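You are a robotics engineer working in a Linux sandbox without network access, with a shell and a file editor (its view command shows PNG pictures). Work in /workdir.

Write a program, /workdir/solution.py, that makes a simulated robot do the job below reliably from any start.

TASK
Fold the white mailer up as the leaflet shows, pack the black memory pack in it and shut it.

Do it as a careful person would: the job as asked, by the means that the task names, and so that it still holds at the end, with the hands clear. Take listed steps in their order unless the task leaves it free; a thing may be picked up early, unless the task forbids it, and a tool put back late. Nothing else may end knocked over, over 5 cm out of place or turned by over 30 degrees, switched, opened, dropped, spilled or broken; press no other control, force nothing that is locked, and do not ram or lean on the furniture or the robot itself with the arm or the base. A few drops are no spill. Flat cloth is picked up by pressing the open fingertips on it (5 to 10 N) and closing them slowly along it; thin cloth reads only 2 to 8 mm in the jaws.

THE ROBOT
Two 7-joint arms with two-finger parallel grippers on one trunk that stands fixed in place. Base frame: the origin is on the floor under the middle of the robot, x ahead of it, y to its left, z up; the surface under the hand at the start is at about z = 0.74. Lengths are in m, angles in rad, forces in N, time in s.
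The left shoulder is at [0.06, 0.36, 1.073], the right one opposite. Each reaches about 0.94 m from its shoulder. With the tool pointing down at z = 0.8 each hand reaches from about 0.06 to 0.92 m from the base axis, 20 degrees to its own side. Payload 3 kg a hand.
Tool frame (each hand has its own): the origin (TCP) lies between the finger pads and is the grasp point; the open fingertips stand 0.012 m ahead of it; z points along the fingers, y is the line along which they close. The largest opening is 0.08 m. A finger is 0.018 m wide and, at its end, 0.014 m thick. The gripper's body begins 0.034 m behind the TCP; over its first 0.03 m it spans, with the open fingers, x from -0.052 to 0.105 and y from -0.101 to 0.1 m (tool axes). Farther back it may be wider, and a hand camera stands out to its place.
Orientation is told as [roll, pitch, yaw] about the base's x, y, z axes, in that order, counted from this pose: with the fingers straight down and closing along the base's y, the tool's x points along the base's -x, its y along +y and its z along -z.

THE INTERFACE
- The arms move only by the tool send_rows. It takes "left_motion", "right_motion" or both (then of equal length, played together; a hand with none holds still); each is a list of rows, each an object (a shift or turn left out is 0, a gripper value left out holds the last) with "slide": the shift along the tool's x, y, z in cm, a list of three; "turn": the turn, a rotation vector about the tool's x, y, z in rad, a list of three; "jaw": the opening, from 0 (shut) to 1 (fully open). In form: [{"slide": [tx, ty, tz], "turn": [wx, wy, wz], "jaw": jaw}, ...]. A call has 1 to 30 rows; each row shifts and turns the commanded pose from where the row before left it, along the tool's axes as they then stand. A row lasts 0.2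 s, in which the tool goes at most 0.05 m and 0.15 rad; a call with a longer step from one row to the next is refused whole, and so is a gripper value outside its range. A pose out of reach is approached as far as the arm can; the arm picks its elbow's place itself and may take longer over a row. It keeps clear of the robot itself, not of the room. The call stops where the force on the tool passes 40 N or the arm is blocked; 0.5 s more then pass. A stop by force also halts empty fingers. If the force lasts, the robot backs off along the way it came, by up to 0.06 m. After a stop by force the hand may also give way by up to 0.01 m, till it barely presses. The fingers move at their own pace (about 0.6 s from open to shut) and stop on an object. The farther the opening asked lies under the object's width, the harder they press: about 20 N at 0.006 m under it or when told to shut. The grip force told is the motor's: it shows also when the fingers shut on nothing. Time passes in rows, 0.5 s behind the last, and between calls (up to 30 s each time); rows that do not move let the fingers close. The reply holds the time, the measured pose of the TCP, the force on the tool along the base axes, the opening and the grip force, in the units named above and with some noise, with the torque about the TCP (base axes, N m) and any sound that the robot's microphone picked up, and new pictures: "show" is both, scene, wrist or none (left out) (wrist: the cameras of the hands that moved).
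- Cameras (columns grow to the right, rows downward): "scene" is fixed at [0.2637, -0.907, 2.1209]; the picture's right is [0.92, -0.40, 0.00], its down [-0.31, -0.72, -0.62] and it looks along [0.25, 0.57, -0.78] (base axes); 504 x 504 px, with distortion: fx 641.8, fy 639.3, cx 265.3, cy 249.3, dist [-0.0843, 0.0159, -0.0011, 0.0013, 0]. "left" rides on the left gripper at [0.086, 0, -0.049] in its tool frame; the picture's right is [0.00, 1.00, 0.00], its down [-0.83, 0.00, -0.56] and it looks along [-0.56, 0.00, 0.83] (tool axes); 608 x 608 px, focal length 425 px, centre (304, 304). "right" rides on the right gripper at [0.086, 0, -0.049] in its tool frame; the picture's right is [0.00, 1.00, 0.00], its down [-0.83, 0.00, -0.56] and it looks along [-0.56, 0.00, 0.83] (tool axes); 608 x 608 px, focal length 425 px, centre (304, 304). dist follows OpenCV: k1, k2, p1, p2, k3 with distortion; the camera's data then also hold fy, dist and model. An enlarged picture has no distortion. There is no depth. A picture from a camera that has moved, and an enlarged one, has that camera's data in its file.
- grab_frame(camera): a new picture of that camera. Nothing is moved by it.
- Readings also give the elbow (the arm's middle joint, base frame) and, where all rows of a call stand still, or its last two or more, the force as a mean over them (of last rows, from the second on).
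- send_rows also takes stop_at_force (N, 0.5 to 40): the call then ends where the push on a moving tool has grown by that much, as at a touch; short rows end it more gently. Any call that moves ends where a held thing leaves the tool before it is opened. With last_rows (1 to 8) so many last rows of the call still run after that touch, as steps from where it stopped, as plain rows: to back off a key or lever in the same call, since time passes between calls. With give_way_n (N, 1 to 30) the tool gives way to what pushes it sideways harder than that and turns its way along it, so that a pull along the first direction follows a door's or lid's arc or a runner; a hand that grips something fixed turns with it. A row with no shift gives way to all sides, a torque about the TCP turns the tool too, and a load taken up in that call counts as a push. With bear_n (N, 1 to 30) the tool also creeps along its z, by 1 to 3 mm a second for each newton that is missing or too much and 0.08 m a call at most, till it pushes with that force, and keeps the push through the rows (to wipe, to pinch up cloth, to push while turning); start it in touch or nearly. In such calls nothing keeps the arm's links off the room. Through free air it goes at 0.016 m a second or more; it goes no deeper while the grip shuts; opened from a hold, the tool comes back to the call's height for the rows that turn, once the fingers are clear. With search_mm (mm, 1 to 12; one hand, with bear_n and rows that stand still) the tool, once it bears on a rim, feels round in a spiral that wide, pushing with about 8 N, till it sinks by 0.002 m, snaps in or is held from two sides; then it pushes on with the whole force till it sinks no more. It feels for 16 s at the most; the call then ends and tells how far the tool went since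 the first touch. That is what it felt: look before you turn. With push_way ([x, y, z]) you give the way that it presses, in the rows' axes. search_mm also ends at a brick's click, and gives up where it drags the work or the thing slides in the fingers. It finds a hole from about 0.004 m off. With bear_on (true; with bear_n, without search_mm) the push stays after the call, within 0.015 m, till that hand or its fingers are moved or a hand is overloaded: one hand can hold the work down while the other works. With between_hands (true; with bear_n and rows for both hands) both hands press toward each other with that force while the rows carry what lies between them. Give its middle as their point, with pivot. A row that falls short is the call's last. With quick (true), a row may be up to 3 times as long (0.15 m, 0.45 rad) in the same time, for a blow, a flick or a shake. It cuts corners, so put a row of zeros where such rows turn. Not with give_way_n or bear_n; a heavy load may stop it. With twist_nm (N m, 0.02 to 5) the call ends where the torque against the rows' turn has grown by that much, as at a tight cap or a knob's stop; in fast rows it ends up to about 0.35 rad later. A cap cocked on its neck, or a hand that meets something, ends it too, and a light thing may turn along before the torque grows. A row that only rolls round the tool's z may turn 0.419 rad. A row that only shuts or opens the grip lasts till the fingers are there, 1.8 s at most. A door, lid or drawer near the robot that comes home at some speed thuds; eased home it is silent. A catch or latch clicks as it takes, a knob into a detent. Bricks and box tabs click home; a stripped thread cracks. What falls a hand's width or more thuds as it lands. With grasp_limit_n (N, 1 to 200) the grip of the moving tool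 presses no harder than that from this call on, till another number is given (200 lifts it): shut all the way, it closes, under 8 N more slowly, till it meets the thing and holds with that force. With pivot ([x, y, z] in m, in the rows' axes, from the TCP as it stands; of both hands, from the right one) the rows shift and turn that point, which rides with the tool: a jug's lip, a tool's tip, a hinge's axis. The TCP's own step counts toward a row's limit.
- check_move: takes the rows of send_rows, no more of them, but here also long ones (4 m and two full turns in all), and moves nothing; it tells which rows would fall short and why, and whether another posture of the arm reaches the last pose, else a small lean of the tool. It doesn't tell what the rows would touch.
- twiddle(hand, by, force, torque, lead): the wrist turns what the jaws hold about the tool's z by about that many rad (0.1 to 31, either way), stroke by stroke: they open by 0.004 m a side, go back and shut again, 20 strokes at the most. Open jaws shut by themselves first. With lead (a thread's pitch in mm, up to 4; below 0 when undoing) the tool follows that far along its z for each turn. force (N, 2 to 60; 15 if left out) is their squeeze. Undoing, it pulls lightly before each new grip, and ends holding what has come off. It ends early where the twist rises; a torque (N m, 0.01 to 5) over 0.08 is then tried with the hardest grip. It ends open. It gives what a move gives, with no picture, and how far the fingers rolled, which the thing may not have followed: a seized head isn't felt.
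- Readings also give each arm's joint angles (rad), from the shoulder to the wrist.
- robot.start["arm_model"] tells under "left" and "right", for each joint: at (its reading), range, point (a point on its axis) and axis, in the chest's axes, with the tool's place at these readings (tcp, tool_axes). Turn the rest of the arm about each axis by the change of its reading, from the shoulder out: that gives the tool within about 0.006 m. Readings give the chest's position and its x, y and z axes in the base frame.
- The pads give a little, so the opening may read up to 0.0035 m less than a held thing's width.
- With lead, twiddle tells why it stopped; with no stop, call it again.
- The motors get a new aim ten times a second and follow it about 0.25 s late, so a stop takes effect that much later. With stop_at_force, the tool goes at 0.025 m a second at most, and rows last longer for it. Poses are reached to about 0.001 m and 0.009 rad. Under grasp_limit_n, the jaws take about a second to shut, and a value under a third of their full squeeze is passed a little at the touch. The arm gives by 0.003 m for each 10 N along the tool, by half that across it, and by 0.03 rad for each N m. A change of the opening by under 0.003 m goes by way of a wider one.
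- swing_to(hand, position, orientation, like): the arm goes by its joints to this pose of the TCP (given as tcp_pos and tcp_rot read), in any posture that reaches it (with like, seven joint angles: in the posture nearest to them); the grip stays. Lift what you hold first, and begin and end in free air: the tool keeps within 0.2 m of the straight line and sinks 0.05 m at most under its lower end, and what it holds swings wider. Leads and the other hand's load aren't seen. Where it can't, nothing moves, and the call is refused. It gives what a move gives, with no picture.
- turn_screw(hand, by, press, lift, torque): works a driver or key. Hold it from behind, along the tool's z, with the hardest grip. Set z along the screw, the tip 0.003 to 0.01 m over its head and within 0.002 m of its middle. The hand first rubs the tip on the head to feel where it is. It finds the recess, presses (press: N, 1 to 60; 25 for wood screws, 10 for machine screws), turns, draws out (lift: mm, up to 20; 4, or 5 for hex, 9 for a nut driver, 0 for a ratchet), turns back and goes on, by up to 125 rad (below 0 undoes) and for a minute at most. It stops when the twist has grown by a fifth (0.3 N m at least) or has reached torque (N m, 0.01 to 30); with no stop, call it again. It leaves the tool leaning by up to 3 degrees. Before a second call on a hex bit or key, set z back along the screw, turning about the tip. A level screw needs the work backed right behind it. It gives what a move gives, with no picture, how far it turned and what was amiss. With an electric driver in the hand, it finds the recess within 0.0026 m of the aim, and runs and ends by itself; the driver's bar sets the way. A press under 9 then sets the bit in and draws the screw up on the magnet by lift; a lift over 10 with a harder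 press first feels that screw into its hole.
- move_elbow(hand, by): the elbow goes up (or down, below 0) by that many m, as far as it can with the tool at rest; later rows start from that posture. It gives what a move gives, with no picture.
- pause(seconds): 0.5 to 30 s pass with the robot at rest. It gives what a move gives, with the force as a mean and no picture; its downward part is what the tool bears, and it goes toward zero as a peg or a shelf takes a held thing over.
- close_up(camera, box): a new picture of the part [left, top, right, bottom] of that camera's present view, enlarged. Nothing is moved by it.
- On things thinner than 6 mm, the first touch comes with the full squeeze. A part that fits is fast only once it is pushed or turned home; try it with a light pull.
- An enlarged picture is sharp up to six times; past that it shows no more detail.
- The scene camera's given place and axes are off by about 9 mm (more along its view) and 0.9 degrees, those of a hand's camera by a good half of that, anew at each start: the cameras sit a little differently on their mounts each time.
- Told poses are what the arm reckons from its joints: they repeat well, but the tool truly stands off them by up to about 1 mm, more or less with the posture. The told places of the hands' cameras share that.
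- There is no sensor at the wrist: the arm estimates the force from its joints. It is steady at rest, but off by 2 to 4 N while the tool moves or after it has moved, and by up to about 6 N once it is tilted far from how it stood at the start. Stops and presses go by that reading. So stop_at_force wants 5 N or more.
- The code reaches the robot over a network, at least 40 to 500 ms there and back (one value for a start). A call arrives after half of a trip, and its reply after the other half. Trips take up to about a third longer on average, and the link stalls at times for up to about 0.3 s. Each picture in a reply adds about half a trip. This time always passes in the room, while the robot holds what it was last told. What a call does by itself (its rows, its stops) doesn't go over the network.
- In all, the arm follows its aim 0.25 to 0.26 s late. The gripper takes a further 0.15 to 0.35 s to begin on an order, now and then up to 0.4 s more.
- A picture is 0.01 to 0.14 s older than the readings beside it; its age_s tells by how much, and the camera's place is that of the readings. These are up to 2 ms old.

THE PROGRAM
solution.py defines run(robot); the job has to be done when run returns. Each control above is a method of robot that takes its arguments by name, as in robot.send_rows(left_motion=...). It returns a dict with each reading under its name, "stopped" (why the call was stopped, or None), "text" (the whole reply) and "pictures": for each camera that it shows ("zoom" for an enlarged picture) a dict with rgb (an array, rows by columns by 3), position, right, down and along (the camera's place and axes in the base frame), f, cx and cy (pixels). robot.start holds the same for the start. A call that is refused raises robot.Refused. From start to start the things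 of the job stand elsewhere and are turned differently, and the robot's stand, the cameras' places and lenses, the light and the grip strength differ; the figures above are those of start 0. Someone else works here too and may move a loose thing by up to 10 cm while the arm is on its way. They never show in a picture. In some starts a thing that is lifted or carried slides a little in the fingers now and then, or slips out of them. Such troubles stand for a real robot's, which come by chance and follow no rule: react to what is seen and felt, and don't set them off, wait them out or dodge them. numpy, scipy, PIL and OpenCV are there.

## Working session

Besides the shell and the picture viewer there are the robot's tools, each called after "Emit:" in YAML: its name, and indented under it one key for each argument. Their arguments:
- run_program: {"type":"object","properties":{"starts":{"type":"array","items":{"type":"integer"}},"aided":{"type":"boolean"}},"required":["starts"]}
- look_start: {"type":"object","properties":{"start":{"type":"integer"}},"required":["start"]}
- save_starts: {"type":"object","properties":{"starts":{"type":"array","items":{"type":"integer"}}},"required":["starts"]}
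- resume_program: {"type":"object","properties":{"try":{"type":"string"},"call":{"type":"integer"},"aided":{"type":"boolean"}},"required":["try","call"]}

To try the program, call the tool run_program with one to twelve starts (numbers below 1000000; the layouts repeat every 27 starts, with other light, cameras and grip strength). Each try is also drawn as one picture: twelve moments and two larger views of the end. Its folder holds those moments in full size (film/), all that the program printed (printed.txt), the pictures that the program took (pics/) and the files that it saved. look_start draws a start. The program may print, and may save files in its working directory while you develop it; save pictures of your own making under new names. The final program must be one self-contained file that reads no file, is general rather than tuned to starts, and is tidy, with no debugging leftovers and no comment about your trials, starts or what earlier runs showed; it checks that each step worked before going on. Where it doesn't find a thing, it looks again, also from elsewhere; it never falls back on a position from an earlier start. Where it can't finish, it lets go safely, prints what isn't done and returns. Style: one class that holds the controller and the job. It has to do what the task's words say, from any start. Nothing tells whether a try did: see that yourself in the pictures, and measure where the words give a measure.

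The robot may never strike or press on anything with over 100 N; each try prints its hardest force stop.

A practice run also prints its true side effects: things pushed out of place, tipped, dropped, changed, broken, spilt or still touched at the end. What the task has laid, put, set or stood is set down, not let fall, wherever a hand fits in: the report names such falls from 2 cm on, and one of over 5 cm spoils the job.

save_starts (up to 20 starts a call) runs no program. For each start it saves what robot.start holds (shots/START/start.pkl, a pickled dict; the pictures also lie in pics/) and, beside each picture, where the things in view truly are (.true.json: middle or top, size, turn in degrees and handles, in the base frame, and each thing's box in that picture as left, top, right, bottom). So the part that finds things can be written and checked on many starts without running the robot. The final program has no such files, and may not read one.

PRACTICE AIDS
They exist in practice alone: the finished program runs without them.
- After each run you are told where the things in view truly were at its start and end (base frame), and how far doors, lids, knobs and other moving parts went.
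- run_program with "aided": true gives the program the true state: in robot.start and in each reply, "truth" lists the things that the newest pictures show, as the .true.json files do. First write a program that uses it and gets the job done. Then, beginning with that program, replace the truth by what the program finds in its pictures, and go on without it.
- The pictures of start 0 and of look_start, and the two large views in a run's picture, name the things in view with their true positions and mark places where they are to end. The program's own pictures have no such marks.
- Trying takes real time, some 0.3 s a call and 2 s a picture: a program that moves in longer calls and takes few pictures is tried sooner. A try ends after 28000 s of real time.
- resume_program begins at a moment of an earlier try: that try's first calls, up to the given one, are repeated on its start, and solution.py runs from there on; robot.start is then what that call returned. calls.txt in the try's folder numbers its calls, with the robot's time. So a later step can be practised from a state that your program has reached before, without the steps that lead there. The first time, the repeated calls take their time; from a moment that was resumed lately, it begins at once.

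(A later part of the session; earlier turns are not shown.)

```bash
cd /workdir && cat src/2see.py src/3place.py
```

```text
    # ------------------------------------------------------------------ seeing

    def prepare(self, camera, picture):
        """A picture with its camera's told pose and a map of how wood-coloured each pixel is."""
        rgb = cv2.GaussianBlur(np.asarray(picture['rgb'], np.float32), (0, 0), 0.7)
        warmth = np.log((rgb[..., 0] + 8) / (rgb[..., 2] + 8))
        warm = (warmth > 0.27) & (warmth < 0.95) & (rgb[..., 1] > 50)
        wood = float(np.median(warmth[warm])) if warm.sum() > 3000 else 0.55
        light = float(np.median(rgb[..., 1][warm])) if warm.sum() > 3000 else 130.0
        clear = np.ones(warmth.shape, np.float32)
        clear[415:] = 0
        if self.read[camera + '_opening'] > 0.07:
            clear[415:, 185:425] = 1
        axes = np.array([picture['right'], picture['down'], picture['along']], float).T
        return dict(camera=camera, rgb=rgb / light, clear=clear, warmth=warmth - wood, light=rgb[..., 1] / light,
                    pose=frame(np.array(picture['position']) * 1000, Rotation.from_matrix(axes).as_matrix()),
                    f=picture['f'], centre=np.array([picture['cx'], picture['cy']]) - 0.5)

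    def look(self, *names):
        self.wait(0.5)
        return [self.prepare(name, self.call('grab_frame', camera=name)['pictures'][name]) for name in names]

    @staticmethod
    def viewpoint(target, azimuth, tilt, distance):
        """The tool pose whose camera looks at the target from this heading and tilt from the vertical."""
        way = np.array((sin(tilt) * cos(azimuth), sin(tilt) * sin(azimuth), cos(tilt)))
        lean = tilt - 34
        return hand(target + distance * way, azimuth, lean * cos(azimuth), lean * sin(azimuth), at=CAMERA)

    def eye(self, view, mounts=None):
        """The camera's pose, corrected for how it sits on its mount."""
        mount = (mounts or self.mounts)[view['camera']]
        return shifted(view['pose'], *self.offsets[view['camera']]) @ frame(mount[:3], turned(mount[3:]))

    def project(self, view, points, mounts=None):
        seen = carried(np.linalg.inv(self.eye(view, mounts)), points)
        return seen[..., :2] / np.maximum(seen[..., 2:], 5) * view['f'] + view['centre']

    @staticmethod
    def sample(image, pixels):
        pixels = np.asarray(pixels, np.float32)
        return cv2.remap(image, pixels[..., 0], pixels[..., 1], cv2.INTER_LINEAR)

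    def from_above(self, view):
        """Ground points of a grid over the work area and what the view shows there: seen, wood, white."""
        x, y = np.meshgrid(np.arange(150, 1100, CELL), np.arange(-700, 600, CELL), indexing='ij')
        pixels = self.project(view, np.dstack([x, y, np.full(x.shape, TABLE)]))
        seen = self.sample(view['clear'], pixels) > 0.99
        warmth, light = self.sample(view['warmth'], pixels), self.sample(view['light'], pixels)
        wood = seen & (np.abs(warmth) < 0.27) & (light > 0.45)
        return np.dstack([x, y]), seen, wood, seen & (warmth < -0.27) & (light > 0.9)

    @staticmethod
    def panel_poses(folds):
        poses = {}
        for name, (parent, point, out, _) in PANELS.items():
            poses[name] = np.eye(4)
            if parent:
                rotation = turned(np.cross((*out, 0), (0, 0, 1)) * folds[name])
                point = np.array((*point, CARD / 2))
                poses[name] = poses[parent] @ frame(point - rotation @ point, rotation)
        return poses

    def find_blank(self, views):
        """The rough place of the flat blank: where its shape matches the white best. None if nowhere well."""
        half = 68
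        maps = [self.from_above(view) for view in views]
        ground = maps[0][0]
        evidence = sum(2.0 * white - seen for _, seen, _, white in maps)
        evidence = (evidence / np.maximum(sum(seen for _, seen, _, _ in maps), 1)).astype(np.float32)
        best, place = 0.55, None
        for yaw in range(0, 360, 3):
            pose = frame((0, 0, 0), turned((0, 0, yaw))) @ frame((0, -78, 0), np.eye(3))
            shape = np.zeros((2 * half + 1,) * 2, np.uint8)
            for *_, outline in PANELS.values():
                corners = carried(pose, np.c_[outline, np.zeros(len(outline))])[:, 1::-1] / CELL + half
                cv2.fillPoly(shape, [np.round(corners * 16).astype(np.int32)], 1, shift=4)
            rim = cv2.dilate(shape, np.ones((11, 11), np.uint8)) - shape
            score = cv2.filter2D(evidence, -1, (0.5 * shape / shape.sum() - 0.5 * rim / rim.sum()).astype(np.float32),
                                 borderType=cv2.BORDER_CONSTANT)
            if score.max() > best:
                best = score.max()
                place = np.r_[ground[np.unravel_index(score.argmax(), score.shape)] + pose[:2, 3], wrap(yaw)]
        return place

    def outline(self, view, place, folds, mounts=None):
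        """The rims of the faces that a view shows, where they end at the background or at a brown cut edge:
        their panels, flat places, pixels, ways out, and whether the cut edge is in sight."""
        poses = on_table(*place) @ np.array(list(self.panel_poses(folds).values()))
        eye = self.eye(view, mounts)
        eyes = np.linalg.inv(poses) @ eye
        faces = CARD * (eyes[:, 2, 3] > CARD / 2)
        flat = np.c_[RIM_POINT, faces[RIM_PANEL]]

        def pixels_of(shift):
            points = np.einsum('nij,nj->ni', poses[RIM_PANEL, :3, :3], flat + shift) + poses[RIM_PANEL, :3, 3]
            return self.project(view, points, mounts)

        pixels = pixels_of(0)
        along = pixels_of(np.c_[-RIM_WAY[:, 1], RIM_WAY[:, 0], np.zeros(len(flat))]) - pixels
        out = np.c_[along[:, 1], -along[:, 0]] / np.maximum(np.linalg.norm(along, axis=1), 1e-6)[:, None]
        out *= np.sign(((pixels_of(np.c_[RIM_WAY, np.zeros(len(flat))]) - pixels) * out).sum(axis=1))[:, None]
        cut = RIM_CUT * ((pixels_of(np.outer(CARD - 2 * flat[:, 2], (0, 0, 1))) - pixels) * out).sum(axis=1)
        probes = pixels + np.array([-2.5, 2.3, 5])[:, None, None] * out
        rays = np.dstack([(probes - view['centre']) / view['f'], np.ones(probes.shape[:2])])
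        depths = np.full((len(PANELS), *probes.shape[:2]), np.inf)
        for number, (*_, corners) in enumerate(PANELS.values()):
            solid = carried(poses[number], [(*corner, z) for corner in corners for z in (0, CARD)])
            span = (solid - eye[:3, 3]) @ eye[:3, 2]
            height = faces[number] - eyes[number, 2, 3]
            depth = height / (rays @ eyes[number, 2, :3]) if abs(height) > 30 else 0
            covered = within(self.project(view, solid, mounts), probes)
            depths[number] = np.where(covered, np.clip(depth, span.min(), span.max()), np.inf)
        own = np.einsum('ni,ni->n', eyes[RIM_PANEL, :3, 2], flat - eyes[RIM_PANEL, :3, 3])
        keep = np.isfinite(depths[:, 0]).any(axis=0) & (np.linalg.norm(along, axis=1) > 0.3)
        depths[RIM_PANEL, :, np.arange(len(flat))] = np.inf
        inner, near, far = depths.min(axis=0)
        keep &= (inner > own - 3) & np.where(cut > 1.6, np.minimum(near, far) > own + 6, np.isinf(near) & np.isinf(far))
        keep &= (cut > 1.6) | (np.abs(eyes[RIM_PANEL, 2, 3]) > 30)
        keep &= self.sample(view['clear'], pixels[None])[0] > 0.99
        return RIM_PANEL[keep], flat[keep], pixels[keep], out[keep], cut[keep] > 2.8

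    def edges(self, view, pixels, out, reach):
        """For each pixel, how far out along its line the card's white gives way to brown, and whether it does."""
        steps = np.arange(-reach - 3, reach + 3.1, 0.5)
        line = pixels[:, None] + steps[:, None] * out[:, None]
        across = np.c_[-out[:, 1], out[:, 0]][:, None]
        warmth = sum(self.sample(view['warmth'], line + k * across) for k in (-2, -1, 0, 1, 2)) / 5
        clear = self.sample(view['clear'], line) > 0.99
        card, rise = warmth[:, :-12], warmth[:, 8:-4] - warmth[:, 4:-8]
        fits = (card < -0.17) & (np.maximum(warmth[:, 9:-3], warmth[:, 12:]) > np.maximum(card + 0.11, -0.33))
        fits &= clear[:, :-12] & clear[:, 12:] & (self.sample(view['light'], line)[:, :-12] > 0.25)
        peak = np.zeros(rise.shape, bool)
        peak[:, 1:-1] = (rise[:, 1:-1] >= rise[:, :-2]) & (rise[:, 1:-1] > rise[:, 2:]) & (rise[:, 1:-1] > 0.07)
        cost = np.where(fits & peak, np.abs(steps[6:-6]), np.inf)
        rows, best = np.arange(len(pixels)), np.clip(cost.argmin(axis=1), 1, rise.shape[1] - 2)
        before, at, after = (rise[rows, best + k] for k in (-1, 0, 1))
        fine = 0.25 * (before - after) / np.minimum(before - 2 * at + after, -1e-6)
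        return steps[6:-6][best] + np.clip(fine, -0.5, 0.5), np.isfinite(cost.min(axis=1))

    def support(self, views, place, folds, slack=2.0, unhidden=True):
        """How many points of the mailer's outline the views bear out, and how many they contradict.
        Where a hand may hide some, only bare wood contradicts."""
        right = wrong = 0.0
        for view in views:
            _, _, pixels, out, cut = self.outline(view, place, folds)
            if len(pixels):
                offset, found = self.edges(view, pixels, out, slack + 1)
                wood = self.sample(view['warmth'], (pixels - (slack + 1) * out)[None])[0] > -0.13
                right += (found * np.clip(1.5 - np.abs(offset) / slack, 0, 1)).sum()
                wrong += (~found & (wood | cut & unhidden)).sum()
        return right, wrong

    def fit(self, views, place, folds=None, free=(), calibrate=False, reaches=(20, 12, 7, 4, 3, 3)):
        """Fit the mailer's outline to the views: its place, the folds named free and, when calibrating,
        the cameras' mounts."""
        given = {**self.folds, **(folds or {})}
        cameras = sorted({view['camera'] for view in views}) if calibrate else []
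        prior = np.r_[place, [given[name] for name in free], np.zeros(6 * len(cameras))]
        spread = np.r_[50, 50, 20, [4.0] * len(free), [3, 3, 6, 0.5, 0.5, 0.5] * len(cameras)]
        x = np.r_[prior[:3 + len(free)], [value for camera in cameras for value in self.mounts[camera]]]

        def unpack(x):
            mounts = dict(zip(cameras, x[3 + len(free):].reshape(-1, 6)))
            return x[:3], {**given, **dict(zip(free, x[3:]))}, {**self.mounts, **mounts}

        def misses(x, matches):
            where, folds, mounts = unpack(x)
            poses = on_table(*where) @ np.array(list(self.panel_poses(folds).values()))
            result = [np.zeros(0)]
            for view, panels, flat, targets, out in matches:
                points = np.einsum('nij,nj->ni', poses[panels, :3, :3], flat) + poses[panels, :3, 3]
                result.append(((self.project(view, points, mounts) - targets) * out).sum(axis=1))
            return np.concatenate(result)

        for reach in reaches:
            matches = []
            for view in views:
                panels, flat, pixels, out, _ = self.outline(view, *unpack(x))
                if len(pixels):
                    offset, found = self.edges(view, pixels, out, reach)
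                    matches.append((view, panels[found], flat[found], (pixels + offset[:, None] * out)[found], out[found]))
            miss = misses(x, matches)
            slope = np.array([(misses(x + 0.05 * unit, matches) - miss) / 0.05 for unit in np.eye(len(x))]).T
            step = np.zeros(len(x))
            for _ in range(8):
                weight = 0.2 / (1 + ((miss + slope @ step) / (0.25 * reach)) ** 2) ** 2
                normal = slope.T @ (slope * weight[:, None]) + np.diag(spread ** -2.0)
                step = -np.linalg.solve(normal, slope.T @ (weight * miss) + (x - prior) / spread ** 2)
            x = x + step
        return unpack(x)

    def share(self, views, place, folds, slack=2.0):
        """The share of the outline that the views bear out; 0 if they show too little of it."""
        right, wrong = self.support(views, place, folds, slack)
        return right / (right + wrong) if right > 20 * len(views) else 0.0

    def recognise(self, views, place, states, free):
        """The place and folds that suit the views best, begun from each of these states of the folds.
        Each fold named free is also tried all through its range."""
        def score(result, slack=2.0):
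            return np.subtract(*self.support(views, *result, slack))

        def refined(place, folds, *reaches):
            creased = [name for name in PANELS if name in free or abs(folds[name]) > 5]
            return self.fit(views, place, folds, creased, reaches=(*reaches, 7, 5, 4, 3, 3))[:2]

        starts = [self.fit(views, place, folds, reaches=(22, 14))[:2] for folds in states]
        best = max((refined(*start, 14, 10) for start in starts), key=score)
        for name in free:
            trials = [(best[0], {**best[1], name: angle}) for angle in range(-16, 96 if name == 'lid' else 116, 4)]
            other = max(trials, key=lambda trial: score(trial, 3.5))
            if abs(other[1][name] - best[1][name]) > 4:
                best = max(best, refined(*other), key=lambda result: score(result) + 8 * (result is best))
        return best

    def search(self, views, folds):
        """The rough place of the partly folded mailer, when it isn't where it was."""
        folds = {**self.folds, **folds}
        shifts = np.array([(x, y, 0) for x in range(-144, 145, 8) for y in range(-144, 145, 8)], float)
        best, place = -np.inf, self.place
        for turn in range(-60, 61, 6):
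            start, score = self.place + (0, 0, turn), np.zeros(len(shifts))
            poses = on_table(*start) @ np.array(list(self.panel_poses(folds).values()))
            for view in views:
                panels, flat, _, out, _ = (part[::2] for part in self.outline(view, start, folds))
                if len(panels):
                    points = np.einsum('nij,nj->ni', poses[panels, :3, :3], flat) + poses[panels, :3, 3]
                    pixels = self.project(view, points + shifts[:, None])
                    inner, outer = (self.sample(view['warmth'], pixels + k * out) > -0.15 for k in (-8, 8))
                    score += ((~inner & outer) * 1.0 - inner).sum(axis=1)
            if score.max() > best:
                best, place = score.max(), start + shifts[score.argmax()]
        return place

    def find_pack(self, views, floor=0.0):
        """Middle and heading of the pack, by its label: a bright island with a red stripe. None if unseen."""
        x, y = np.meshgrid(np.arange(250.0, 950), np.arange(-450.0, 520), indexing='ij')
        for view in views:
            pixels = self.project(view, np.dstack([x, y, np.full(x.shape, TABLE + floor + PACK_HEIGHT)]))
            rgb = self.sample(view['rgb'], pixels)
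            red = rgb[..., 0] > 1.9 * rgb[..., 1] + 0.1
            for level in (0.8, 0.65, 0.95):
                count, labels, stats, _ = cv2.connectedComponentsWithStats((rgb.max(axis=2) > level).astype(np.uint8), connectivity=4)
                for label in np.nonzero((stats[:, cv2.CC_STAT_AREA] > 2000) & (stats[:, cv2.CC_STAT_AREA] < 3400))[0]:
                    cells = np.argwhere(labels == label)
                    middle, size, angle = cv2.minAreaRect(cells.astype(np.float32))
                    if abs(max(size) - 70.5) < 6 and abs(min(size) - 40.5) < 5 and 0.1 < red[tuple(cells.T)].mean() < 0.45:
                        return np.array([middle[0] + x[0, 0], middle[1] + y[0, 0], angle + 90 * (size[0] < size[1])])
        return None

    # ------------------------------------------------------------------ finding things

    def overview(self):
        """Views of the near and the far half of the table from both hands."""
        self.swing({name: [self.raised(name, 260)] for name in HANDS}, dict.fromkeys(HANDS, 80))
        views = []
        for x, tilt in ((520, 8), (740, 28)):
            self.swing({name: [self.viewpoint((x, y, TABLE), 180, tilt, 450)] for name, y in zip(HANDS, (150, -230))})
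            views += self.look(*HANDS)
        return views

    def calibrate(self):
        """Find from views all round the flat blank where it lies and how each camera sits on its hand.
        What the left arm then tells differently from the right one is kept as its offset."""
        middle = carried(on_table(*self.place), (0, 78, 0))
        places = {}
        for name, other, stations, target in (
                ('right', 'left', ((190, 30), (270, 22), (350, 5)), middle),
                ('left', 'right', ((150, 22), (90, 30), (20, 5)), (min(middle[0], 590), max(middle[1], -190), TABLE))):
            views = []
            self.swing({other: [self.raised(other, 260), self.standby(other)]}, {other: 80})
            self.straighten(other)
            for azimuth, tilt in stations:
                self.swing({name: [self.raised(name, 260), self.viewpoint(target, azimuth, tilt, 370)]}, {name: 80})
                views += self.look(name)
            places[name], _, self.mounts = self.fit(views, self.place, calibrate=True, reaches=(24, 16, 10, 6, 4, 3, 3))
            if min(self.share([view], places[name], self.folds) for view in views) < 0.6:
                return False
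        self.place = places['right']
        offset = np.r_[(self.place - places['left'])[:2], 0]
        if np.linalg.norm(offset) > 6:
            return False
        self.offsets['left'] += offset
        self.aims['left'] = shifted(self.aims['left'], *offset)
        return True

    def survey(self):
        """Find the flat blank and choose where to work on it."""
        for _ in range(4):
            views = self.overview()
            place = self.find_blank(views)
            if place is not None:
                self.place = self.fit(views, place)[0]
                if self.calibrate():
                    if self.site is None:
                        self.choose_site(views)
                    return
        raise RuntimeError('the flat mailer was not found')

    def choose_site(self, views):
        """The work site: clear of the table's right end and of what stands at the back, with the bottom
        panel well on the table."""
        maps = [self.from_above(view) for view in views]
        x, y = np.moveaxis(maps[0][0], 2, 0)
        wood = cv2.morphologyEx(np.any([m[2] for m in maps], axis=0).astype(np.uint8), cv2.MORPH_OPEN, np.ones((3, 3)))
        count, labels, stats, _ = cv2.connectedComponentsWithStats(wood)
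        table = np.isin(labels, [label for label in range(1, count) if stats[label, cv2.CC_STAT_AREA] > 800])
        self.table_edge = x[table.sum(axis=1) > 20, 0].min()
        middle = y[0, table.sum(axis=0) > 15].min() + 255
        white = np.any([m[3] for m in maps], axis=0) & (wood == 0)
        count, labels, stats, _ = cv2.connectedComponentsWithStats(
            cv2.morphologyEx(white.astype(np.uint8), cv2.MORPH_OPEN, np.ones((3, 3))))
        standing = np.isin(labels, [label for label in range(1, count) if stats[label, cv2.CC_STAT_AREA] > 300])
        u, v, _ = np.moveaxis(carried(np.linalg.inv(on_table(*self.place)), np.dstack([x, y, x * 0])), 2, 0)
        standing &= ~((np.abs(u) < 220) & (np.abs(v - 78) < 200) & ((np.abs(u) < 155) | (np.abs(v) < 70)))
        standing &= (x > self.table_edge + 350) & (np.abs(y - middle - 10) < 240)
        self.site = np.array([max(min(550, x[standing].min(initial=1000) - 255), self.table_edge + 85), middle])
        self.lid_room = max(x[standing & (y < middle - 140)].min(initial=1000) - 305, self.table_edge + 85)

    def inspect(self, states=({},), free=()):
        """Look at the mailer from both sides; take its place and the likeliest of these states of its folds."""
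        for azimuth, tilt in ((120, 38), (95, 38), (75, 45)):
            target = (min(self.place[0], 570), max(self.place[1], -215), TABLE + 40)
            self.swing({name: [self.raised(name, 250), self.viewpoint(target, sign * azimuth, tilt, 380)]
                        for name, sign in zip(HANDS, (1, -1))}, dict.fromkeys(HANDS, 80))
            for name in HANDS:
                self.straighten(name)
            views = self.look(*HANDS)
            for guess in (None, *states):
                place, folds = self.recognise(views, self.place if guess is None else self.search(views, guess), states, free)
                if self.share(views, place, folds) > 0.7:
                    self.place, self.folds = place, folds
                    return
        raise RuntimeError('the mailer was lost from sight')

    def confirm_place(self):
        """A last look before the hands touch: has the mailer been moved meanwhile?
        A doubt leads to a full inspection, which the next such look doesn't overrule."""
        views = self.look(*HANDS)
        place = self.fit(views, self.place, reaches=(14, 10, 7, 5))[0]
        right, wrong = self.support(views, place, self.folds, 5, unhidden=False)
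        moved = wrong > max(0.4 * right, 12) or (right > 40 and np.linalg.norm((place - self.place)[:2]) > 5)
        self.doubted = moved and not self.doubted
        if self.doubted:
            raise RuntimeError('the mailer is not where it was')

    def locate_pack(self):
        for x, y, azimuth in ((560, 280, 160), (460, 250, 180), (700, 220, 180), (560, 120, 110), (560, 400, 180)):
            self.swing({'right': [self.raised('right', 250), self.standby('right')]})
            target = (max(x, self.table_edge + 100), self.site[1] + y, TABLE)
            self.swing({'left': [self.raised('left', 250), self.viewpoint(target, azimuth, 12, 380)]}, {'left': 80})
            pack = self.find_pack(self.look('left'))
            if pack is not None:
                return pack
        raise RuntimeError('the memory pack was not found')

    # ------------------------------------------------------------------ the pack

    def holds_pack(self):
        return 46 < self.opening('left') < 57

    def pick_pack(self, pack):
        """The left hand takes the pack across its width, toward the end on the camera's side."""
        def over(height):
            camera = wrap(pack[2] - 165, 180) + 165
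            return hand((pack[0] + 14 * cos(camera), pack[1] + 14 * sin(camera), TABLE + height), camera)

        for _ in range(4):
            self.swing({'left': [self.raised('left', 170), over(170), over(75)]}, {'left': 80})
            seen = self.find_pack(self.look('left'))
            if seen is None:
                seen = self.locate_pack()
            moved, pack = np.linalg.norm((seen - pack)[:2]) > 12 or abs(wrap(seen[2] - pack[2], 180)) > 12, seen
            if not moved:
                self.swing({'left': [over(45)]}, {'left': 70})
                if self.follow({'left': [over(13)]}, step=5, stop_at_force=9):
                    self.follow({'left': [over(13)] * 5}, {'left': 0})
                    if self.holds_pack():
                        return
                self.follow({'left': [self.aims['left']] * 3 + [self.raised('left', 60)]}, {'left': 76}, step=20)
        raise RuntimeError('the memory pack could not be picked up')

    def set_pack_down(self, pose):
        """Lower the pack till it stands, with the tool near this pose, and let go."""
        self.follow({'left': [shifted(pose, z=8)]}, step=20)
        self.follow({'left': [shifted(pose, z=-8)]}, step=2, stop_at_force=6)
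        self.follow({'left': [self.aims['left']] * 4}, {'left': 68})
        self.follow({'left': [shifted(self.aims['left'], z=60)]}, step=25)

    def park_pack(self):
        """Set the pack aside if it lies where the mailer and the hands need room."""
        spot = self.site + (70, 330)
        for _ in range(4):
            pack = self.locate_pack()
            if pack[1] - max(26, 44 * abs(sin(pack[2])) + 26 * abs(cos(pack[2]))) > spot[1] - 36:
                return
            self.pick_pack(pack)
            down = hand((spot[0] - 14, spot[1], TABLE + 13), 180)
            if self.swing({'left': [self.raised('left', 42), shifted(down, z=17)]}, carrying=True) and self.holds_pack():
                self.set_pack_down(down)
        raise RuntimeError('the memory pack could not be set aside')

    def put_pack_in(self):
        def over(height, v=-10):
            return hand((0, v, height), -90)

        self.pick_pack(self.locate_pack())
        name = self.hand_of('A')
        if (self.swing({name: [self.raised(name, 45)]}, carrying=True)
                and self.travel('A', shifted(over(45), 190, -25), shifted(over(90), 150, -25), over(90, -25), over(76), carrying=True)
                and self.holds_pack()):
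            self.set_pack_down(self.in_room(over(13 + CARD)))
            self.go('A', over(130, -30), step=25)

    # ------------------------------------------------------------------ turning the flat blank

    def cage_plan(self, goal):
        """The way of the blank toward the goal, as far as the hands can take it side by side,
        and the inside corner of its outline for each of them."""
        turn = wrap(goal[2] - self.place[2])
        share = np.linspace(0, 1, 41)[:, None]
        yaws = self.place[2] + turn * share
        to_middle = 78 * np.c_[-sin(yaws), cos(yaws)]
        middles = goal[:2] + to_middle[-1] * np.clip(1 - abs(turn) * (1 - share) / 40, 0, 1)
        middles += (self.place[:2] + to_middle[0] - middles[0]) * np.clip(1 - share * max(1, abs(turn) / 35), 0, 1)
        places = np.c_[middles - to_middle, yaws]
        options = []
        for pair in CORNER_PAIRS + tuple(pair[::-1] for pair in CORNER_PAIRS):
            left, right = (np.array([carried(on_table(*place), (*np.multiply(corner, 1.08), 0))[:2] for place in places])
                           for corner in pair)
            margin = np.min([780 - np.linalg.norm(left - (60, 360), axis=1), 780 - np.linalg.norm(right - (60, -360), axis=1),
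                             (left - right)[:, 1] - 180, left[:, 0] - 320, right[:, 0] - 320,
                             85 - np.abs(yaws[:, 0] - yaws[0])], axis=0)
            count = int(np.cumprod(margin >= 0).sum())
            if count > 2:
                options.append((count, margin[:count].min(), pair))
        if not options:
            return None, None
        count, _, pair = max(options)
        return places[:count], dict(zip(HANDS, pair))

    def turn_blank(self, places, corners):
        """Cage the blank between two shut fingertips and slide it through these places."""
        nearest = {name: min(carried(on_table(*place), (*corners[name], 0))[0] for place in places) for name in HANDS}
        quarters = {name: round(wrap(outward * (165 if nearest[name] > 430 else 95) - places[:, 2].mean()) / 90)
                    for name, outward in zip(HANDS, (1, -1))}

        def fingers(stations, gap, z):
            paths = {}
            for name, (u, v) in corners.items():
                half = np.add((11.5, CORNER) if quarters[name] % 2 else (CORNER, 11.5), gap)
                pose = hand((u + np.sign(u) * half[0], v + np.sign(v) * half[1], z), 90 * quarters[name])
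                overhang = nearest[name] < self.table_edge + 15
                paths[name] = [shifted(on_table(*place) @ pose, z=0.7 * overhang) for place in stations]
            return paths

        self.side = 1
        self.swing({name: [self.raised(name, 220), shifted(path[0], z=110), path[0]]
                    for name, path in fingers(places[:1], 9, 70).items()}, dict.fromkeys(HANDS, 80))
        self.confirm_place()
        self.follow(fingers(places[:1], 9, 12), dict.fromkeys(HANDS, 0), step=12)
        self.follow(fingers(places[:1], 9, 1.1), step=4)
        self.follow(fingers(places[:1], 0.7, 1.1), step=3)
        self.follow(fingers(places, 0.7, 1.1), step=12, turn=4)
        self.place = places[-1]
        self.follow(fingers(places[-1:], 5, 2), step=3)
        self.follow(fingers(places[-1:], 5, 60), step=25)

    def drag_blank(self, goal):
        """Where no cage is in reach: drag the blank a little way under the nearer hand's fingertips."""
        self.side = 1 if self.place[1] < 0 else -1
        way = goal[:2] - self.place[:2]
        way *= min(1, 90 / max(np.linalg.norm(way), 1))
        touch = np.linalg.inv(on_table(*self.place)) @ hand((*self.place[:2], TABLE + CARD), 180)
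        touch = np.diag([self.side, 1, 1, 1.0]) @ touch @ np.diag([1, self.side, 1, 1.0])
        self.swing({self.hand_of('B'): [self.raised(self.hand_of('B'), 250), self.standby(self.hand_of('B'))]})
        self.travel('A', shifted(touch, z=120), shifted(touch, z=30), jaw=80)
        self.press('A', touch, 8)
        name = self.hand_of('A')
        self.follow({name: [shifted(self.aims[name], *way)]}, step=3)
        self.follow({name: [self.raised(name, 60)]}, step=20)

    def is_at(self, goal):
        return np.linalg.norm(self.place[:2] - goal[:2]) < 20 and abs(wrap(self.place[2] - goal[2])) < 5

    def lay_out(self):
        """Bring the flat blank to the work site, with the lid to the right."""
        goal = np.r_[self.site, YAW_FRONT]
        for attempt in range(9):
            if self.is_at(goal) and attempt and not self.calibrate():
                self.survey()
            if self.is_at(goal):
                return
            try:
                places, corners = self.cage_plan(goal)
                if corners:
                    self.turn_blank(places, corners)
                else:
                    self.drag_blank(goal)
                self.inspect()
            except RuntimeError as trouble:
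                print(f'Turning the blank: {trouble}.')
                self.let_go()
                self.survey()
        raise RuntimeError('the flat mailer could not be brought to the work site')
```

Emit:
run_program:
  starts: [299,303,277,278]

```text
start 299: the program ran to its end; ended at 1116 s after 490 calls; force stops 2, the hardest at 40 N; side effects: none; picture: runs/049_start299/film.png
truly, at the start (base frame, m): white mailer middle [0.535, -0.092, 0.741], turned -70.0 degrees; black memory pack middle [0.568, 0.196, 0.753], turned 103.0 degrees; white mailer inside top [0.539, -0.091, 0.743], turned -70.0 degrees; white mailer right front ear middle [0.499, -0.228, 0.741], turned to -0.0 degrees (shut 90.0, open 0.0); white mailer right outer wall middle [0.577, -0.205, 0.741], turned to -0.0 degrees (shut 90.0, open 0.0); white mailer right wall top middle [0.587, -0.233, 0.741], turned to 0.0 degrees (shut 90.0, open 0.0); white mailer right inner wall middle [0.598, -0.26, 0.741], turned to 0.0 degrees (shut 90.0, open 0.0); white dust washer middle [0.613, 0.362, 0.746], turned 90.0 degrees; microswitch middle [0.546, 0.378, 0.745], turned -93.0 degrees; white mailer front wall middle [0.458, -0.121, 0.741], turned to 0.0 degrees (shut 90.0, open 0.0); white mailer right back ear middle [0.652, -0.171, 0.741], turned to 0.0 degrees (shut 90.0, open 0.0); microswitch middle [0.495, 0.378, 0.745], turned -97.0 degrees; steel stick middle [0.613, 0.436, 0.784], turned -90.0 degrees; white mailer left lid wing middle [0.656, 0.06, 0.741], turned to 0.0 degrees (shut 90.0, open 0.0); white mailer left back ear middle [0.572, 0.044, 0.741], turned to 0.0 degrees (shut 90.0, open 0.0); white mailer left inner wall middle [0.473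, 0.076, 0.741], turned to 0.0 degrees (shut 90.0, open 0.0)
truly, at the end (base frame, m): white mailer middle [0.538, -0.059, 0.741], turned -179.0 degrees; white mailer right wall top middle [0.448, -0.06, 0.794], turned to 91.1 degrees (shut 90.0, open 0.0); white mailer lid middle [0.538, -0.06, 0.792], turned to 91.0 degrees (shut 90.0, open 0.0); white mailer right front ear middle [0.447, -0.028, 0.767], turned to 89.5 degrees (shut 90.0, open 0.0); white mailer front wall middle [0.537, -0.002, 0.768], turned to 88.9 degrees (shut 90.0, open 0.0); white mailer tuck flap middle [0.537, -0.005, 0.767], turned to 88.6 degrees (shut 90.0, open 0.0); white mailer right back ear middle [0.448, -0.092, 0.766], turned to 89.5 degrees (shut 90.0, open 0.0); white mailer back wall middle [0.539, -0.115, 0.768], turned to 91.4 degrees (shut 90.0, open 0.0); white mailer right lid wing middle [0.457, -0.06, 0.773], turned to 94.1 degrees (shut 90.0, open 0.0); white mailer right inner wall middle [0.452, -0.06, 0.768], turned to 88.1 degrees (shut 90.0, open 0.0); white mailer right outer wall middle [0.444, -0.06, 0.768], turned to 89.5 degrees (shut 90.0, open 0.0); white mailer left wall top middle [0.628, -0.058, 0.795], turned to 86.5 degrees (shut 90.0, open 0.0); white mailer left lid wing middle [0.619, -0.058, 0.773], turned to 91.7 degrees (shut 90.0, open 0.0); white mailer left inner wall middle [0.624, -0.058, 0.769], turned to 92.7 degrees (shut 90.0, open 0.0); white mailer left outer wall middle [0.631, -0.058, 0.768], turned to 89.5 degrees (shut 90.0, open 0.0); grey cloth tray middle [0.44, -0.492, 0.753], turned -90.0 degrees
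truly, parts that move: white mailer right front ear turns from 90 (shut) to 0 (open) degrees: -0 at the start, -21.7 to 152.8 on the way, 89.5 at the end; white mailer right outer wall turns from 90 (shut) to 0 (open) degrees: -0 at the start, -0 to 90.5 on the way, 89.5 at the end; white mailer right wall top turns from 90 (shut) to 0 (open) degrees: 0 at the start, 0 to 95.3 on the way, 91.1 at the end; white mailer right inner wall turns from 90 (shut) to 0 (open) degrees: 0 at the start, 0 to 105.7 on the way, 88.1 at the end; white mailer front wall turns from 90 (shut) to 0 (open) degrees: 0 at the start, 0 to 144 on the way, 88.9 at the end; white mailer right back ear turns from 90 (shut) to 0 (open) degrees: 0 at the start, -27.8 to 139.5 on the way, 89.5 at the end; white mailer left lid wing turns from 90 (shut) to 0 (open) degrees: 0 at the start, 0 to 160.7 on the way, 91.7 at the end; white mailer left back ear turns from 90 (shut) to 0 (open) degrees: 0 at the start, -27.8 to 145.7 on the way, 89.5 at the end

start 303: the program ran to its end; ended at 990 s after 493 calls; force stops 1, the hardest at 40 N; side effects: none; picture: runs/049_start303/film.png
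truly, at the start (base frame, m): white mailer middle [0.616, -0.158, 0.741], turned -119.0 degrees; black memory pack middle [0.519, 0.146, 0.753], turned 119.0 degrees; white mailer inside top [0.62, -0.16, 0.743], turned -119.0 degrees; white mailer right inner wall middle [0.53, -0.315, 0.741], turned to 0.0 degrees (shut 90.0, open 0.0); white mailer right wall top middle [0.544, -0.29, 0.741], turned to 0.0 degrees (shut 90.0, open 0.0); white mailer right front ear middle [0.49, -0.22, 0.741], turned to -0.0 degrees (shut 90.0, open 0.0); white mailer right outer wall middle [0.559, -0.264, 0.741], turned to -0.0 degrees (shut 90.0, open 0.0); white mailer right back ear middle [0.633, -0.298, 0.741], turned to 0.0 degrees (shut 90.0, open 0.0); grey cloth tray middle [0.49, -0.492, 0.753], turned -90.0 degrees; white mailer front wall middle [0.544, -0.119, 0.741], turned to 0.0 degrees (shut 90.0, open 0.0); white mailer back wall middle [0.689, -0.198, 0.741], turned to -0.0 degrees (shut 90.0, open 0.0); white mailer right lid wing middle [0.713, -0.327, 0.741], turned to 0.0 degrees (shut 90.0, open 0.0); white mailer left front ear middle [0.6, -0.019, 0.741], turned to -0.0 degrees (shut 90.0, open 0.0); microswitch middle [0.596, 0.378, 0.745], turned -93.0 degrees; microswitch middle [0.545, 0.378, 0.745], turned -97.0 degrees; white dust washer middle [0.663, 0.362, 0.746], turned 90.0 degrees
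truly, at the end (base frame, m): white mailer middle [0.555, -0.06, 0.741], turned 180.0 degrees; white mailer right wall top middle [0.464, -0.06, 0.794], turned to 91.1 degrees (shut 90.0, open 0.0); white mailer lid middle [0.555, -0.061, 0.792], turned to 91.0 degrees (shut 90.0, open 0.0); white mailer right front ear middle [0.464, -0.028, 0.767], turned to 89.5 degrees (shut 90.0, open 0.0); white mailer front wall middle [0.555, -0.004, 0.768], turned to 88.9 degrees (shut 90.0, open 0.0); white mailer tuck flap middle [0.555, -0.007, 0.767], turned to 88.6 degrees (shut 90.0, open 0.0); white mailer back wall middle [0.554, -0.116, 0.768], turned to 91.4 degrees (shut 90.0, open 0.0); white mailer right back ear middle [0.464, -0.092, 0.766], turned to 89.5 degrees (shut 90.0, open 0.0); white mailer right lid wing middle [0.474, -0.06, 0.773], turned to 94.2 degrees (shut 90.0, open 0.0); white mailer right inner wall middle [0.468, -0.06, 0.768], turned to 88.1 degrees (shut 90.0, open 0.0); white mailer right outer wall middle [0.461, -0.06, 0.768], turned to 89.5 degrees (shut 90.0, open 0.0); white mailer left wall top middle [0.645, -0.061, 0.795], turned to 85.9 degrees (shut 90.0, open 0.0); white mailer left inner wall middle [0.641, -0.061, 0.769], turned to 93.3 degrees (shut 90.0, open 0.0); white mailer left outer wall middle [0.648, -0.061, 0.768], turned to 89.5 degrees (shut 90.0, open 0.0); grey cloth tray middle [0.49, -0.492, 0.753], turned -90.0 degrees; microswitch middle [0.545, 0.378, 0.745], turned -97.0 degrees
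truly, parts that move: white mailer right inner wall turns from 90 (shut) to 0 (open) degrees: 0 at the start, 0 to 102.7 on the way, 88.1 at the end; white mailer right wall top turns from 90 (shut) to 0 (open) degrees: 0 at the start, 0 to 95.2 on the way, 91.1 at the end; white mailer right front ear turns from 90 (shut) to 0 (open) degrees: -0 at the start, -22.5 to 150.2 on the way, 89.5 at the end; white mailer right outer wall turns from 90 (shut) to 0 (open) degrees: -0 at the start, -0 to 90.5 on the way, 89.5 at the end; white mailer right back ear turns from 90 (shut) to 0 (open) degrees: 0 at the start, -27.8 to 141.5 on the way, 89.5 at the end; white mailer front wall turns from 90 (shut) to 0 (open) degrees: 0 at the start, -0.1 to 144.3 on the way, 88.9 at the end; white mailer back wall turns from 90 (shut) to 0 (open) degrees: -0 at the start, -0 to 148.2 on the way, 91.4 at the end; white mailer right lid wing turns from 90 (shut) to 0 (open) degrees: 0 at the start, 0 to 159.1 on the way, 94.2 at the end

start 277: the program ran to its end; ended at 887 s after 476 calls; force stops 4, the hardest at 40 N; side effects: none; picture: runs/049_start277/film.png
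truly, at the start (base frame, m): white mailer middle [0.499, -0.077, 0.741], turned -103.0 degrees; black memory pack middle [0.61, 0.164, 0.753], turned 77.0 degrees; white mailer inside top [0.503, -0.077, 0.743], turned -103.0 degrees; white mailer left inner wall middle [0.539, 0.098, 0.741], turned to 0.0 degrees (shut 90.0, open 0.0); white mailer left wall top middle [0.532, 0.069, 0.741], turned to 0.0 degrees (shut 90.0, open 0.0); white mailer left outer wall middle [0.526, 0.04, 0.741], turned to -0.0 degrees (shut 90.0, open 0.0); white mailer left back ear middle [0.604, 0.017, 0.741], turned to 0.0 degrees (shut 90.0, open 0.0); white mailer right back ear middle [0.553, -0.207, 0.741], turned to 0.0 degrees (shut 90.0, open 0.0); white dust washer middle [0.563, 0.362, 0.746], turned 90.0 degrees; white mailer right wall top middle [0.465, -0.223, 0.741], turned to 0.0 degrees (shut 90.0, open 0.0); white mailer right outer wall middle [0.472, -0.194, 0.741], turned to -0.0 degrees (shut 90.0, open 0.0); white mailer right inner wall middle [0.459, -0.251, 0.741], turned to 0.0 degrees (shut 90.0, open 0.0); white mailer left front ear middle [0.445, 0.053, 0.741], turned to -0.0 degrees (shut 90.0, open 0.0); white mailer right lid wing middle [0.637, -0.212, 0.741], turned to 0.0 degrees (shut 90.0, open 0.0); microswitch middle [0.496, 0.377, 0.745], turned -93.0 degrees; white mailer left lid wing middle [0.683, -0.015, 0.741], turned to 0.0 degrees (shut 90.0, open 0.0)
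truly, at the end (base frame, m): white mailer middle [0.55, -0.051, 0.741], turned -179.0 degrees; white mailer right wall top middle [0.46, -0.052, 0.794], turned to 91.4 degrees (shut 90.0, open 0.0); white mailer lid middle [0.55, -0.051, 0.792], turned to 91.0 degrees (shut 90.0, open 0.0); white mailer right front ear middle [0.46, -0.019, 0.767], turned to 89.5 degrees (shut 90.0, open 0.0); white mailer front wall middle [0.55, 0.006, 0.768], turned to 88.9 degrees (shut 90.0, open 0.0); white mailer tuck flap middle [0.55, 0.003, 0.767], turned to 88.6 degrees (shut 90.0, open 0.0); white mailer right lid wing middle [0.469, -0.051, 0.773], turned to 93.6 degrees (shut 90.0, open 0.0); white mailer back wall middle [0.551, -0.107, 0.768], turned to 91.4 degrees (shut 90.0, open 0.0); white mailer right back ear middle [0.461, -0.083, 0.766], turned to 89.5 degrees (shut 90.0, open 0.0); white mailer right inner wall middle [0.464, -0.052, 0.768], turned to 87.8 degrees (shut 90.0, open 0.0); white mailer right outer wall middle [0.457, -0.052, 0.768], turned to 89.5 degrees (shut 90.0, open 0.0); white mailer left wall top middle [0.641, -0.05, 0.795], turned to 87.6 degrees (shut 90.0, open 0.0); white mailer left inner wall middle [0.637, -0.05, 0.769], turned to 91.7 degrees (shut 90.0, open 0.0); white mailer left outer wall middle [0.644, -0.05, 0.768], turned to 89.5 degrees (shut 90.0, open 0.0); microswitch middle [0.496, 0.377, 0.745], turned -93.0 degrees; white dust washer middle [0.563, 0.362, 0.746], turned 90.0 degrees
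truly, parts that move: white mailer left inner wall turns from 90 (shut) to 0 (open) degrees: 0 at the start, 0 to 122.3 on the way, 91.7 at the end; white mailer left wall top turns from 90 (shut) to 0 (open) degrees: 0 at the start, -0.5 to 88.6 on the way, 87.6 at the end; white mailer left outer wall turns from 90 (shut) to 0 (open) degrees: -0 at the start, -2.8 to 90.6 on the way, 89.5 at the end; white mailer left back ear turns from 90 (shut) to 0 (open) degrees: 0 at the start, -29.4 to 143.2 on the way, 89.5 at the end; white mailer right back ear turns from 90 (shut) to 0 (open) degrees: 0 at the start, -29.4 to 142.2 on the way, 89.5 at the end; white mailer right wall top turns from 90 (shut) to 0 (open) degrees: 0 at the start, 0 to 95.6 on the way, 91.4 at the end; white mailer right outer wall turns from 90 (shut) to 0 (open) degrees: -0 at the start, -0 to 90.5 on the way, 89.5 at the end; white mailer right inner wall turns from 90 (shut) to 0 (open) degrees: 0 at the start, 0 to 107.7 on the way, 87.8 at the end

start 278: the program ran to its end; ended at 421 s after 245 calls; force stops 1, the hardest at 40 N; side effects: none; picture: runs/049_start278/film.png
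truly, at the start (base frame, m): white mailer middle [0.532, -0.033, 0.741], turned -176.0 degrees; black memory pack middle [0.534, 0.125, 0.753], turned -132.0 degrees; white mailer inside top [0.532, -0.037, 0.743], turned -176.0 degrees; white mailer right lid wing middle [0.443, -0.206, 0.741], turned to 0.0 degrees (shut 90.0, open 0.0); white mailer lid middle [0.544, -0.198, 0.741], turned to -0.0 degrees (shut 90.0, open 0.0); white mailer back wall middle [0.538, -0.116, 0.741], turned to -0.0 degrees (shut 90.0, open 0.0); white mailer right back ear middle [0.424, -0.123, 0.741], turned to 0.0 degrees (shut 90.0, open 0.0); white mailer tuck flap middle [0.549, -0.275, 0.741], turned to 0.0 degrees (shut 90.0, open 0.0); white mailer left lid wing middle [0.645, -0.191, 0.741], turned to 0.0 degrees (shut 90.0, open 0.0); white mailer right outer wall middle [0.412, -0.042, 0.741], turned to -0.0 degrees (shut 90.0, open 0.0); white mailer right wall top middle [0.382, -0.044, 0.741], turned to 0.0 degrees (shut 90.0, open 0.0); white mailer left front ear middle [0.64, 0.056, 0.741], turned to -0.0 degrees (shut 90.0, open 0.0); white mailer left back ear middle [0.652, -0.107, 0.741], turned to 0.0 degrees (shut 90.0, open 0.0); white mailer right inner wall middle [0.353, -0.046, 0.741], turned to 0.0 degrees (shut 90.0, open 0.0); white mailer front wall middle [0.526, 0.049, 0.741], turned to 0.0 degrees (shut 90.0, open 0.0); white mailer left outer wall middle [0.652, -0.025, 0.741], turned to -0.0 degrees (shut 90.0, open 0.0)
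truly, at the end (base frame, m): white mailer middle [0.473, -0.006, 0.742], turned -136.0 degrees; black memory pack middle [0.544, 0.318, 0.753], turned 179.0 degrees; white mailer inside top [0.476, -0.009, 0.743], turned -136.0 degrees; white mailer right lid wing middle [0.489, -0.167, 0.825], turned to 0.2 degrees (shut 90.0, open 0.0); white mailer tuck flap middle [0.595, -0.131, 0.884], turned to 1.4 degrees (shut 90.0, open 0.0); white mailer lid middle [0.561, -0.096, 0.824], turned to 0.6 degrees (shut 90.0, open 0.0); white mailer right back ear middle [0.442, -0.138, 0.761], turned to 0.1 degrees (shut 90.0, open 0.0); white mailer front wall middle [0.432, 0.037, 0.768], turned to 84.1 degrees (shut 90.0, open 0.0); white mailer right front ear middle [0.348, -0.041, 0.766], turned to -5.6 degrees (shut 90.0, open 0.0); white mailer left front ear middle [0.513, 0.118, 0.766], turned to -5.6 degrees (shut 90.0, open 0.0); white mailer right wall top middle [0.366, -0.11, 0.742], turned to -0.0 degrees (shut 90.0, open 0.0); white mailer right outer wall middle [0.387, -0.089, 0.742], turned to 0.1 degrees (shut 90.0, open 0.0); white mailer right inner wall middle [0.345, -0.13, 0.742], turned to -0.0 degrees (shut 90.0, open 0.0); white mailer back wall middle [0.525, -0.059, 0.762], turned to 49.7 degrees (shut 90.0, open 0.0); white mailer left lid wing middle [0.634, -0.026, 0.825], turned to 0.2 degrees (shut 90.0, open 0.0); white mailer left outer wall middle [0.559, 0.078, 0.742], turned to 0.0 degrees (shut 90.0, open 0.0)
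truly, parts that move: white mailer right lid wing turns from 90 (shut) to 0 (open) degrees: 0 at the start, 0 to 0.2 on the way, 0.2 at the end; white mailer lid turns from 90 (shut) to 0 (open) degrees: -0 at the start, -0 to 12.8 on the way, 0.6 at the end; white mailer back wall turns from 90 (shut) to 0 (open) degrees: -0 at the start, -0 to 97.7 on the way, 49.7 at the end; white mailer right back ear turns from 90 (shut) to 0 (open) degrees: 0 at the start, 0 to 0.1 on the way, 0.1 at the end; white mailer tuck flap turns from 90 (shut) to 0 (open) degrees: 0 at the start, 0 to 3.3 on the way, 1.4 at the end; white mailer left lid wing turns from 90 (shut) to 0 (open) degrees: 0 at the start, 0 to 0.2 on the way, 0.2 at the end; white mailer right outer wall turns from 90 (shut) to 0 (open) degrees: -0 at the start, -0 to 0.6 on the way, 0.1 at the end; white mailer right wall top turns from 90 (shut) to 0 (open) degrees: 0 at the start, 0 to 0 on the way, -0 at the end
```

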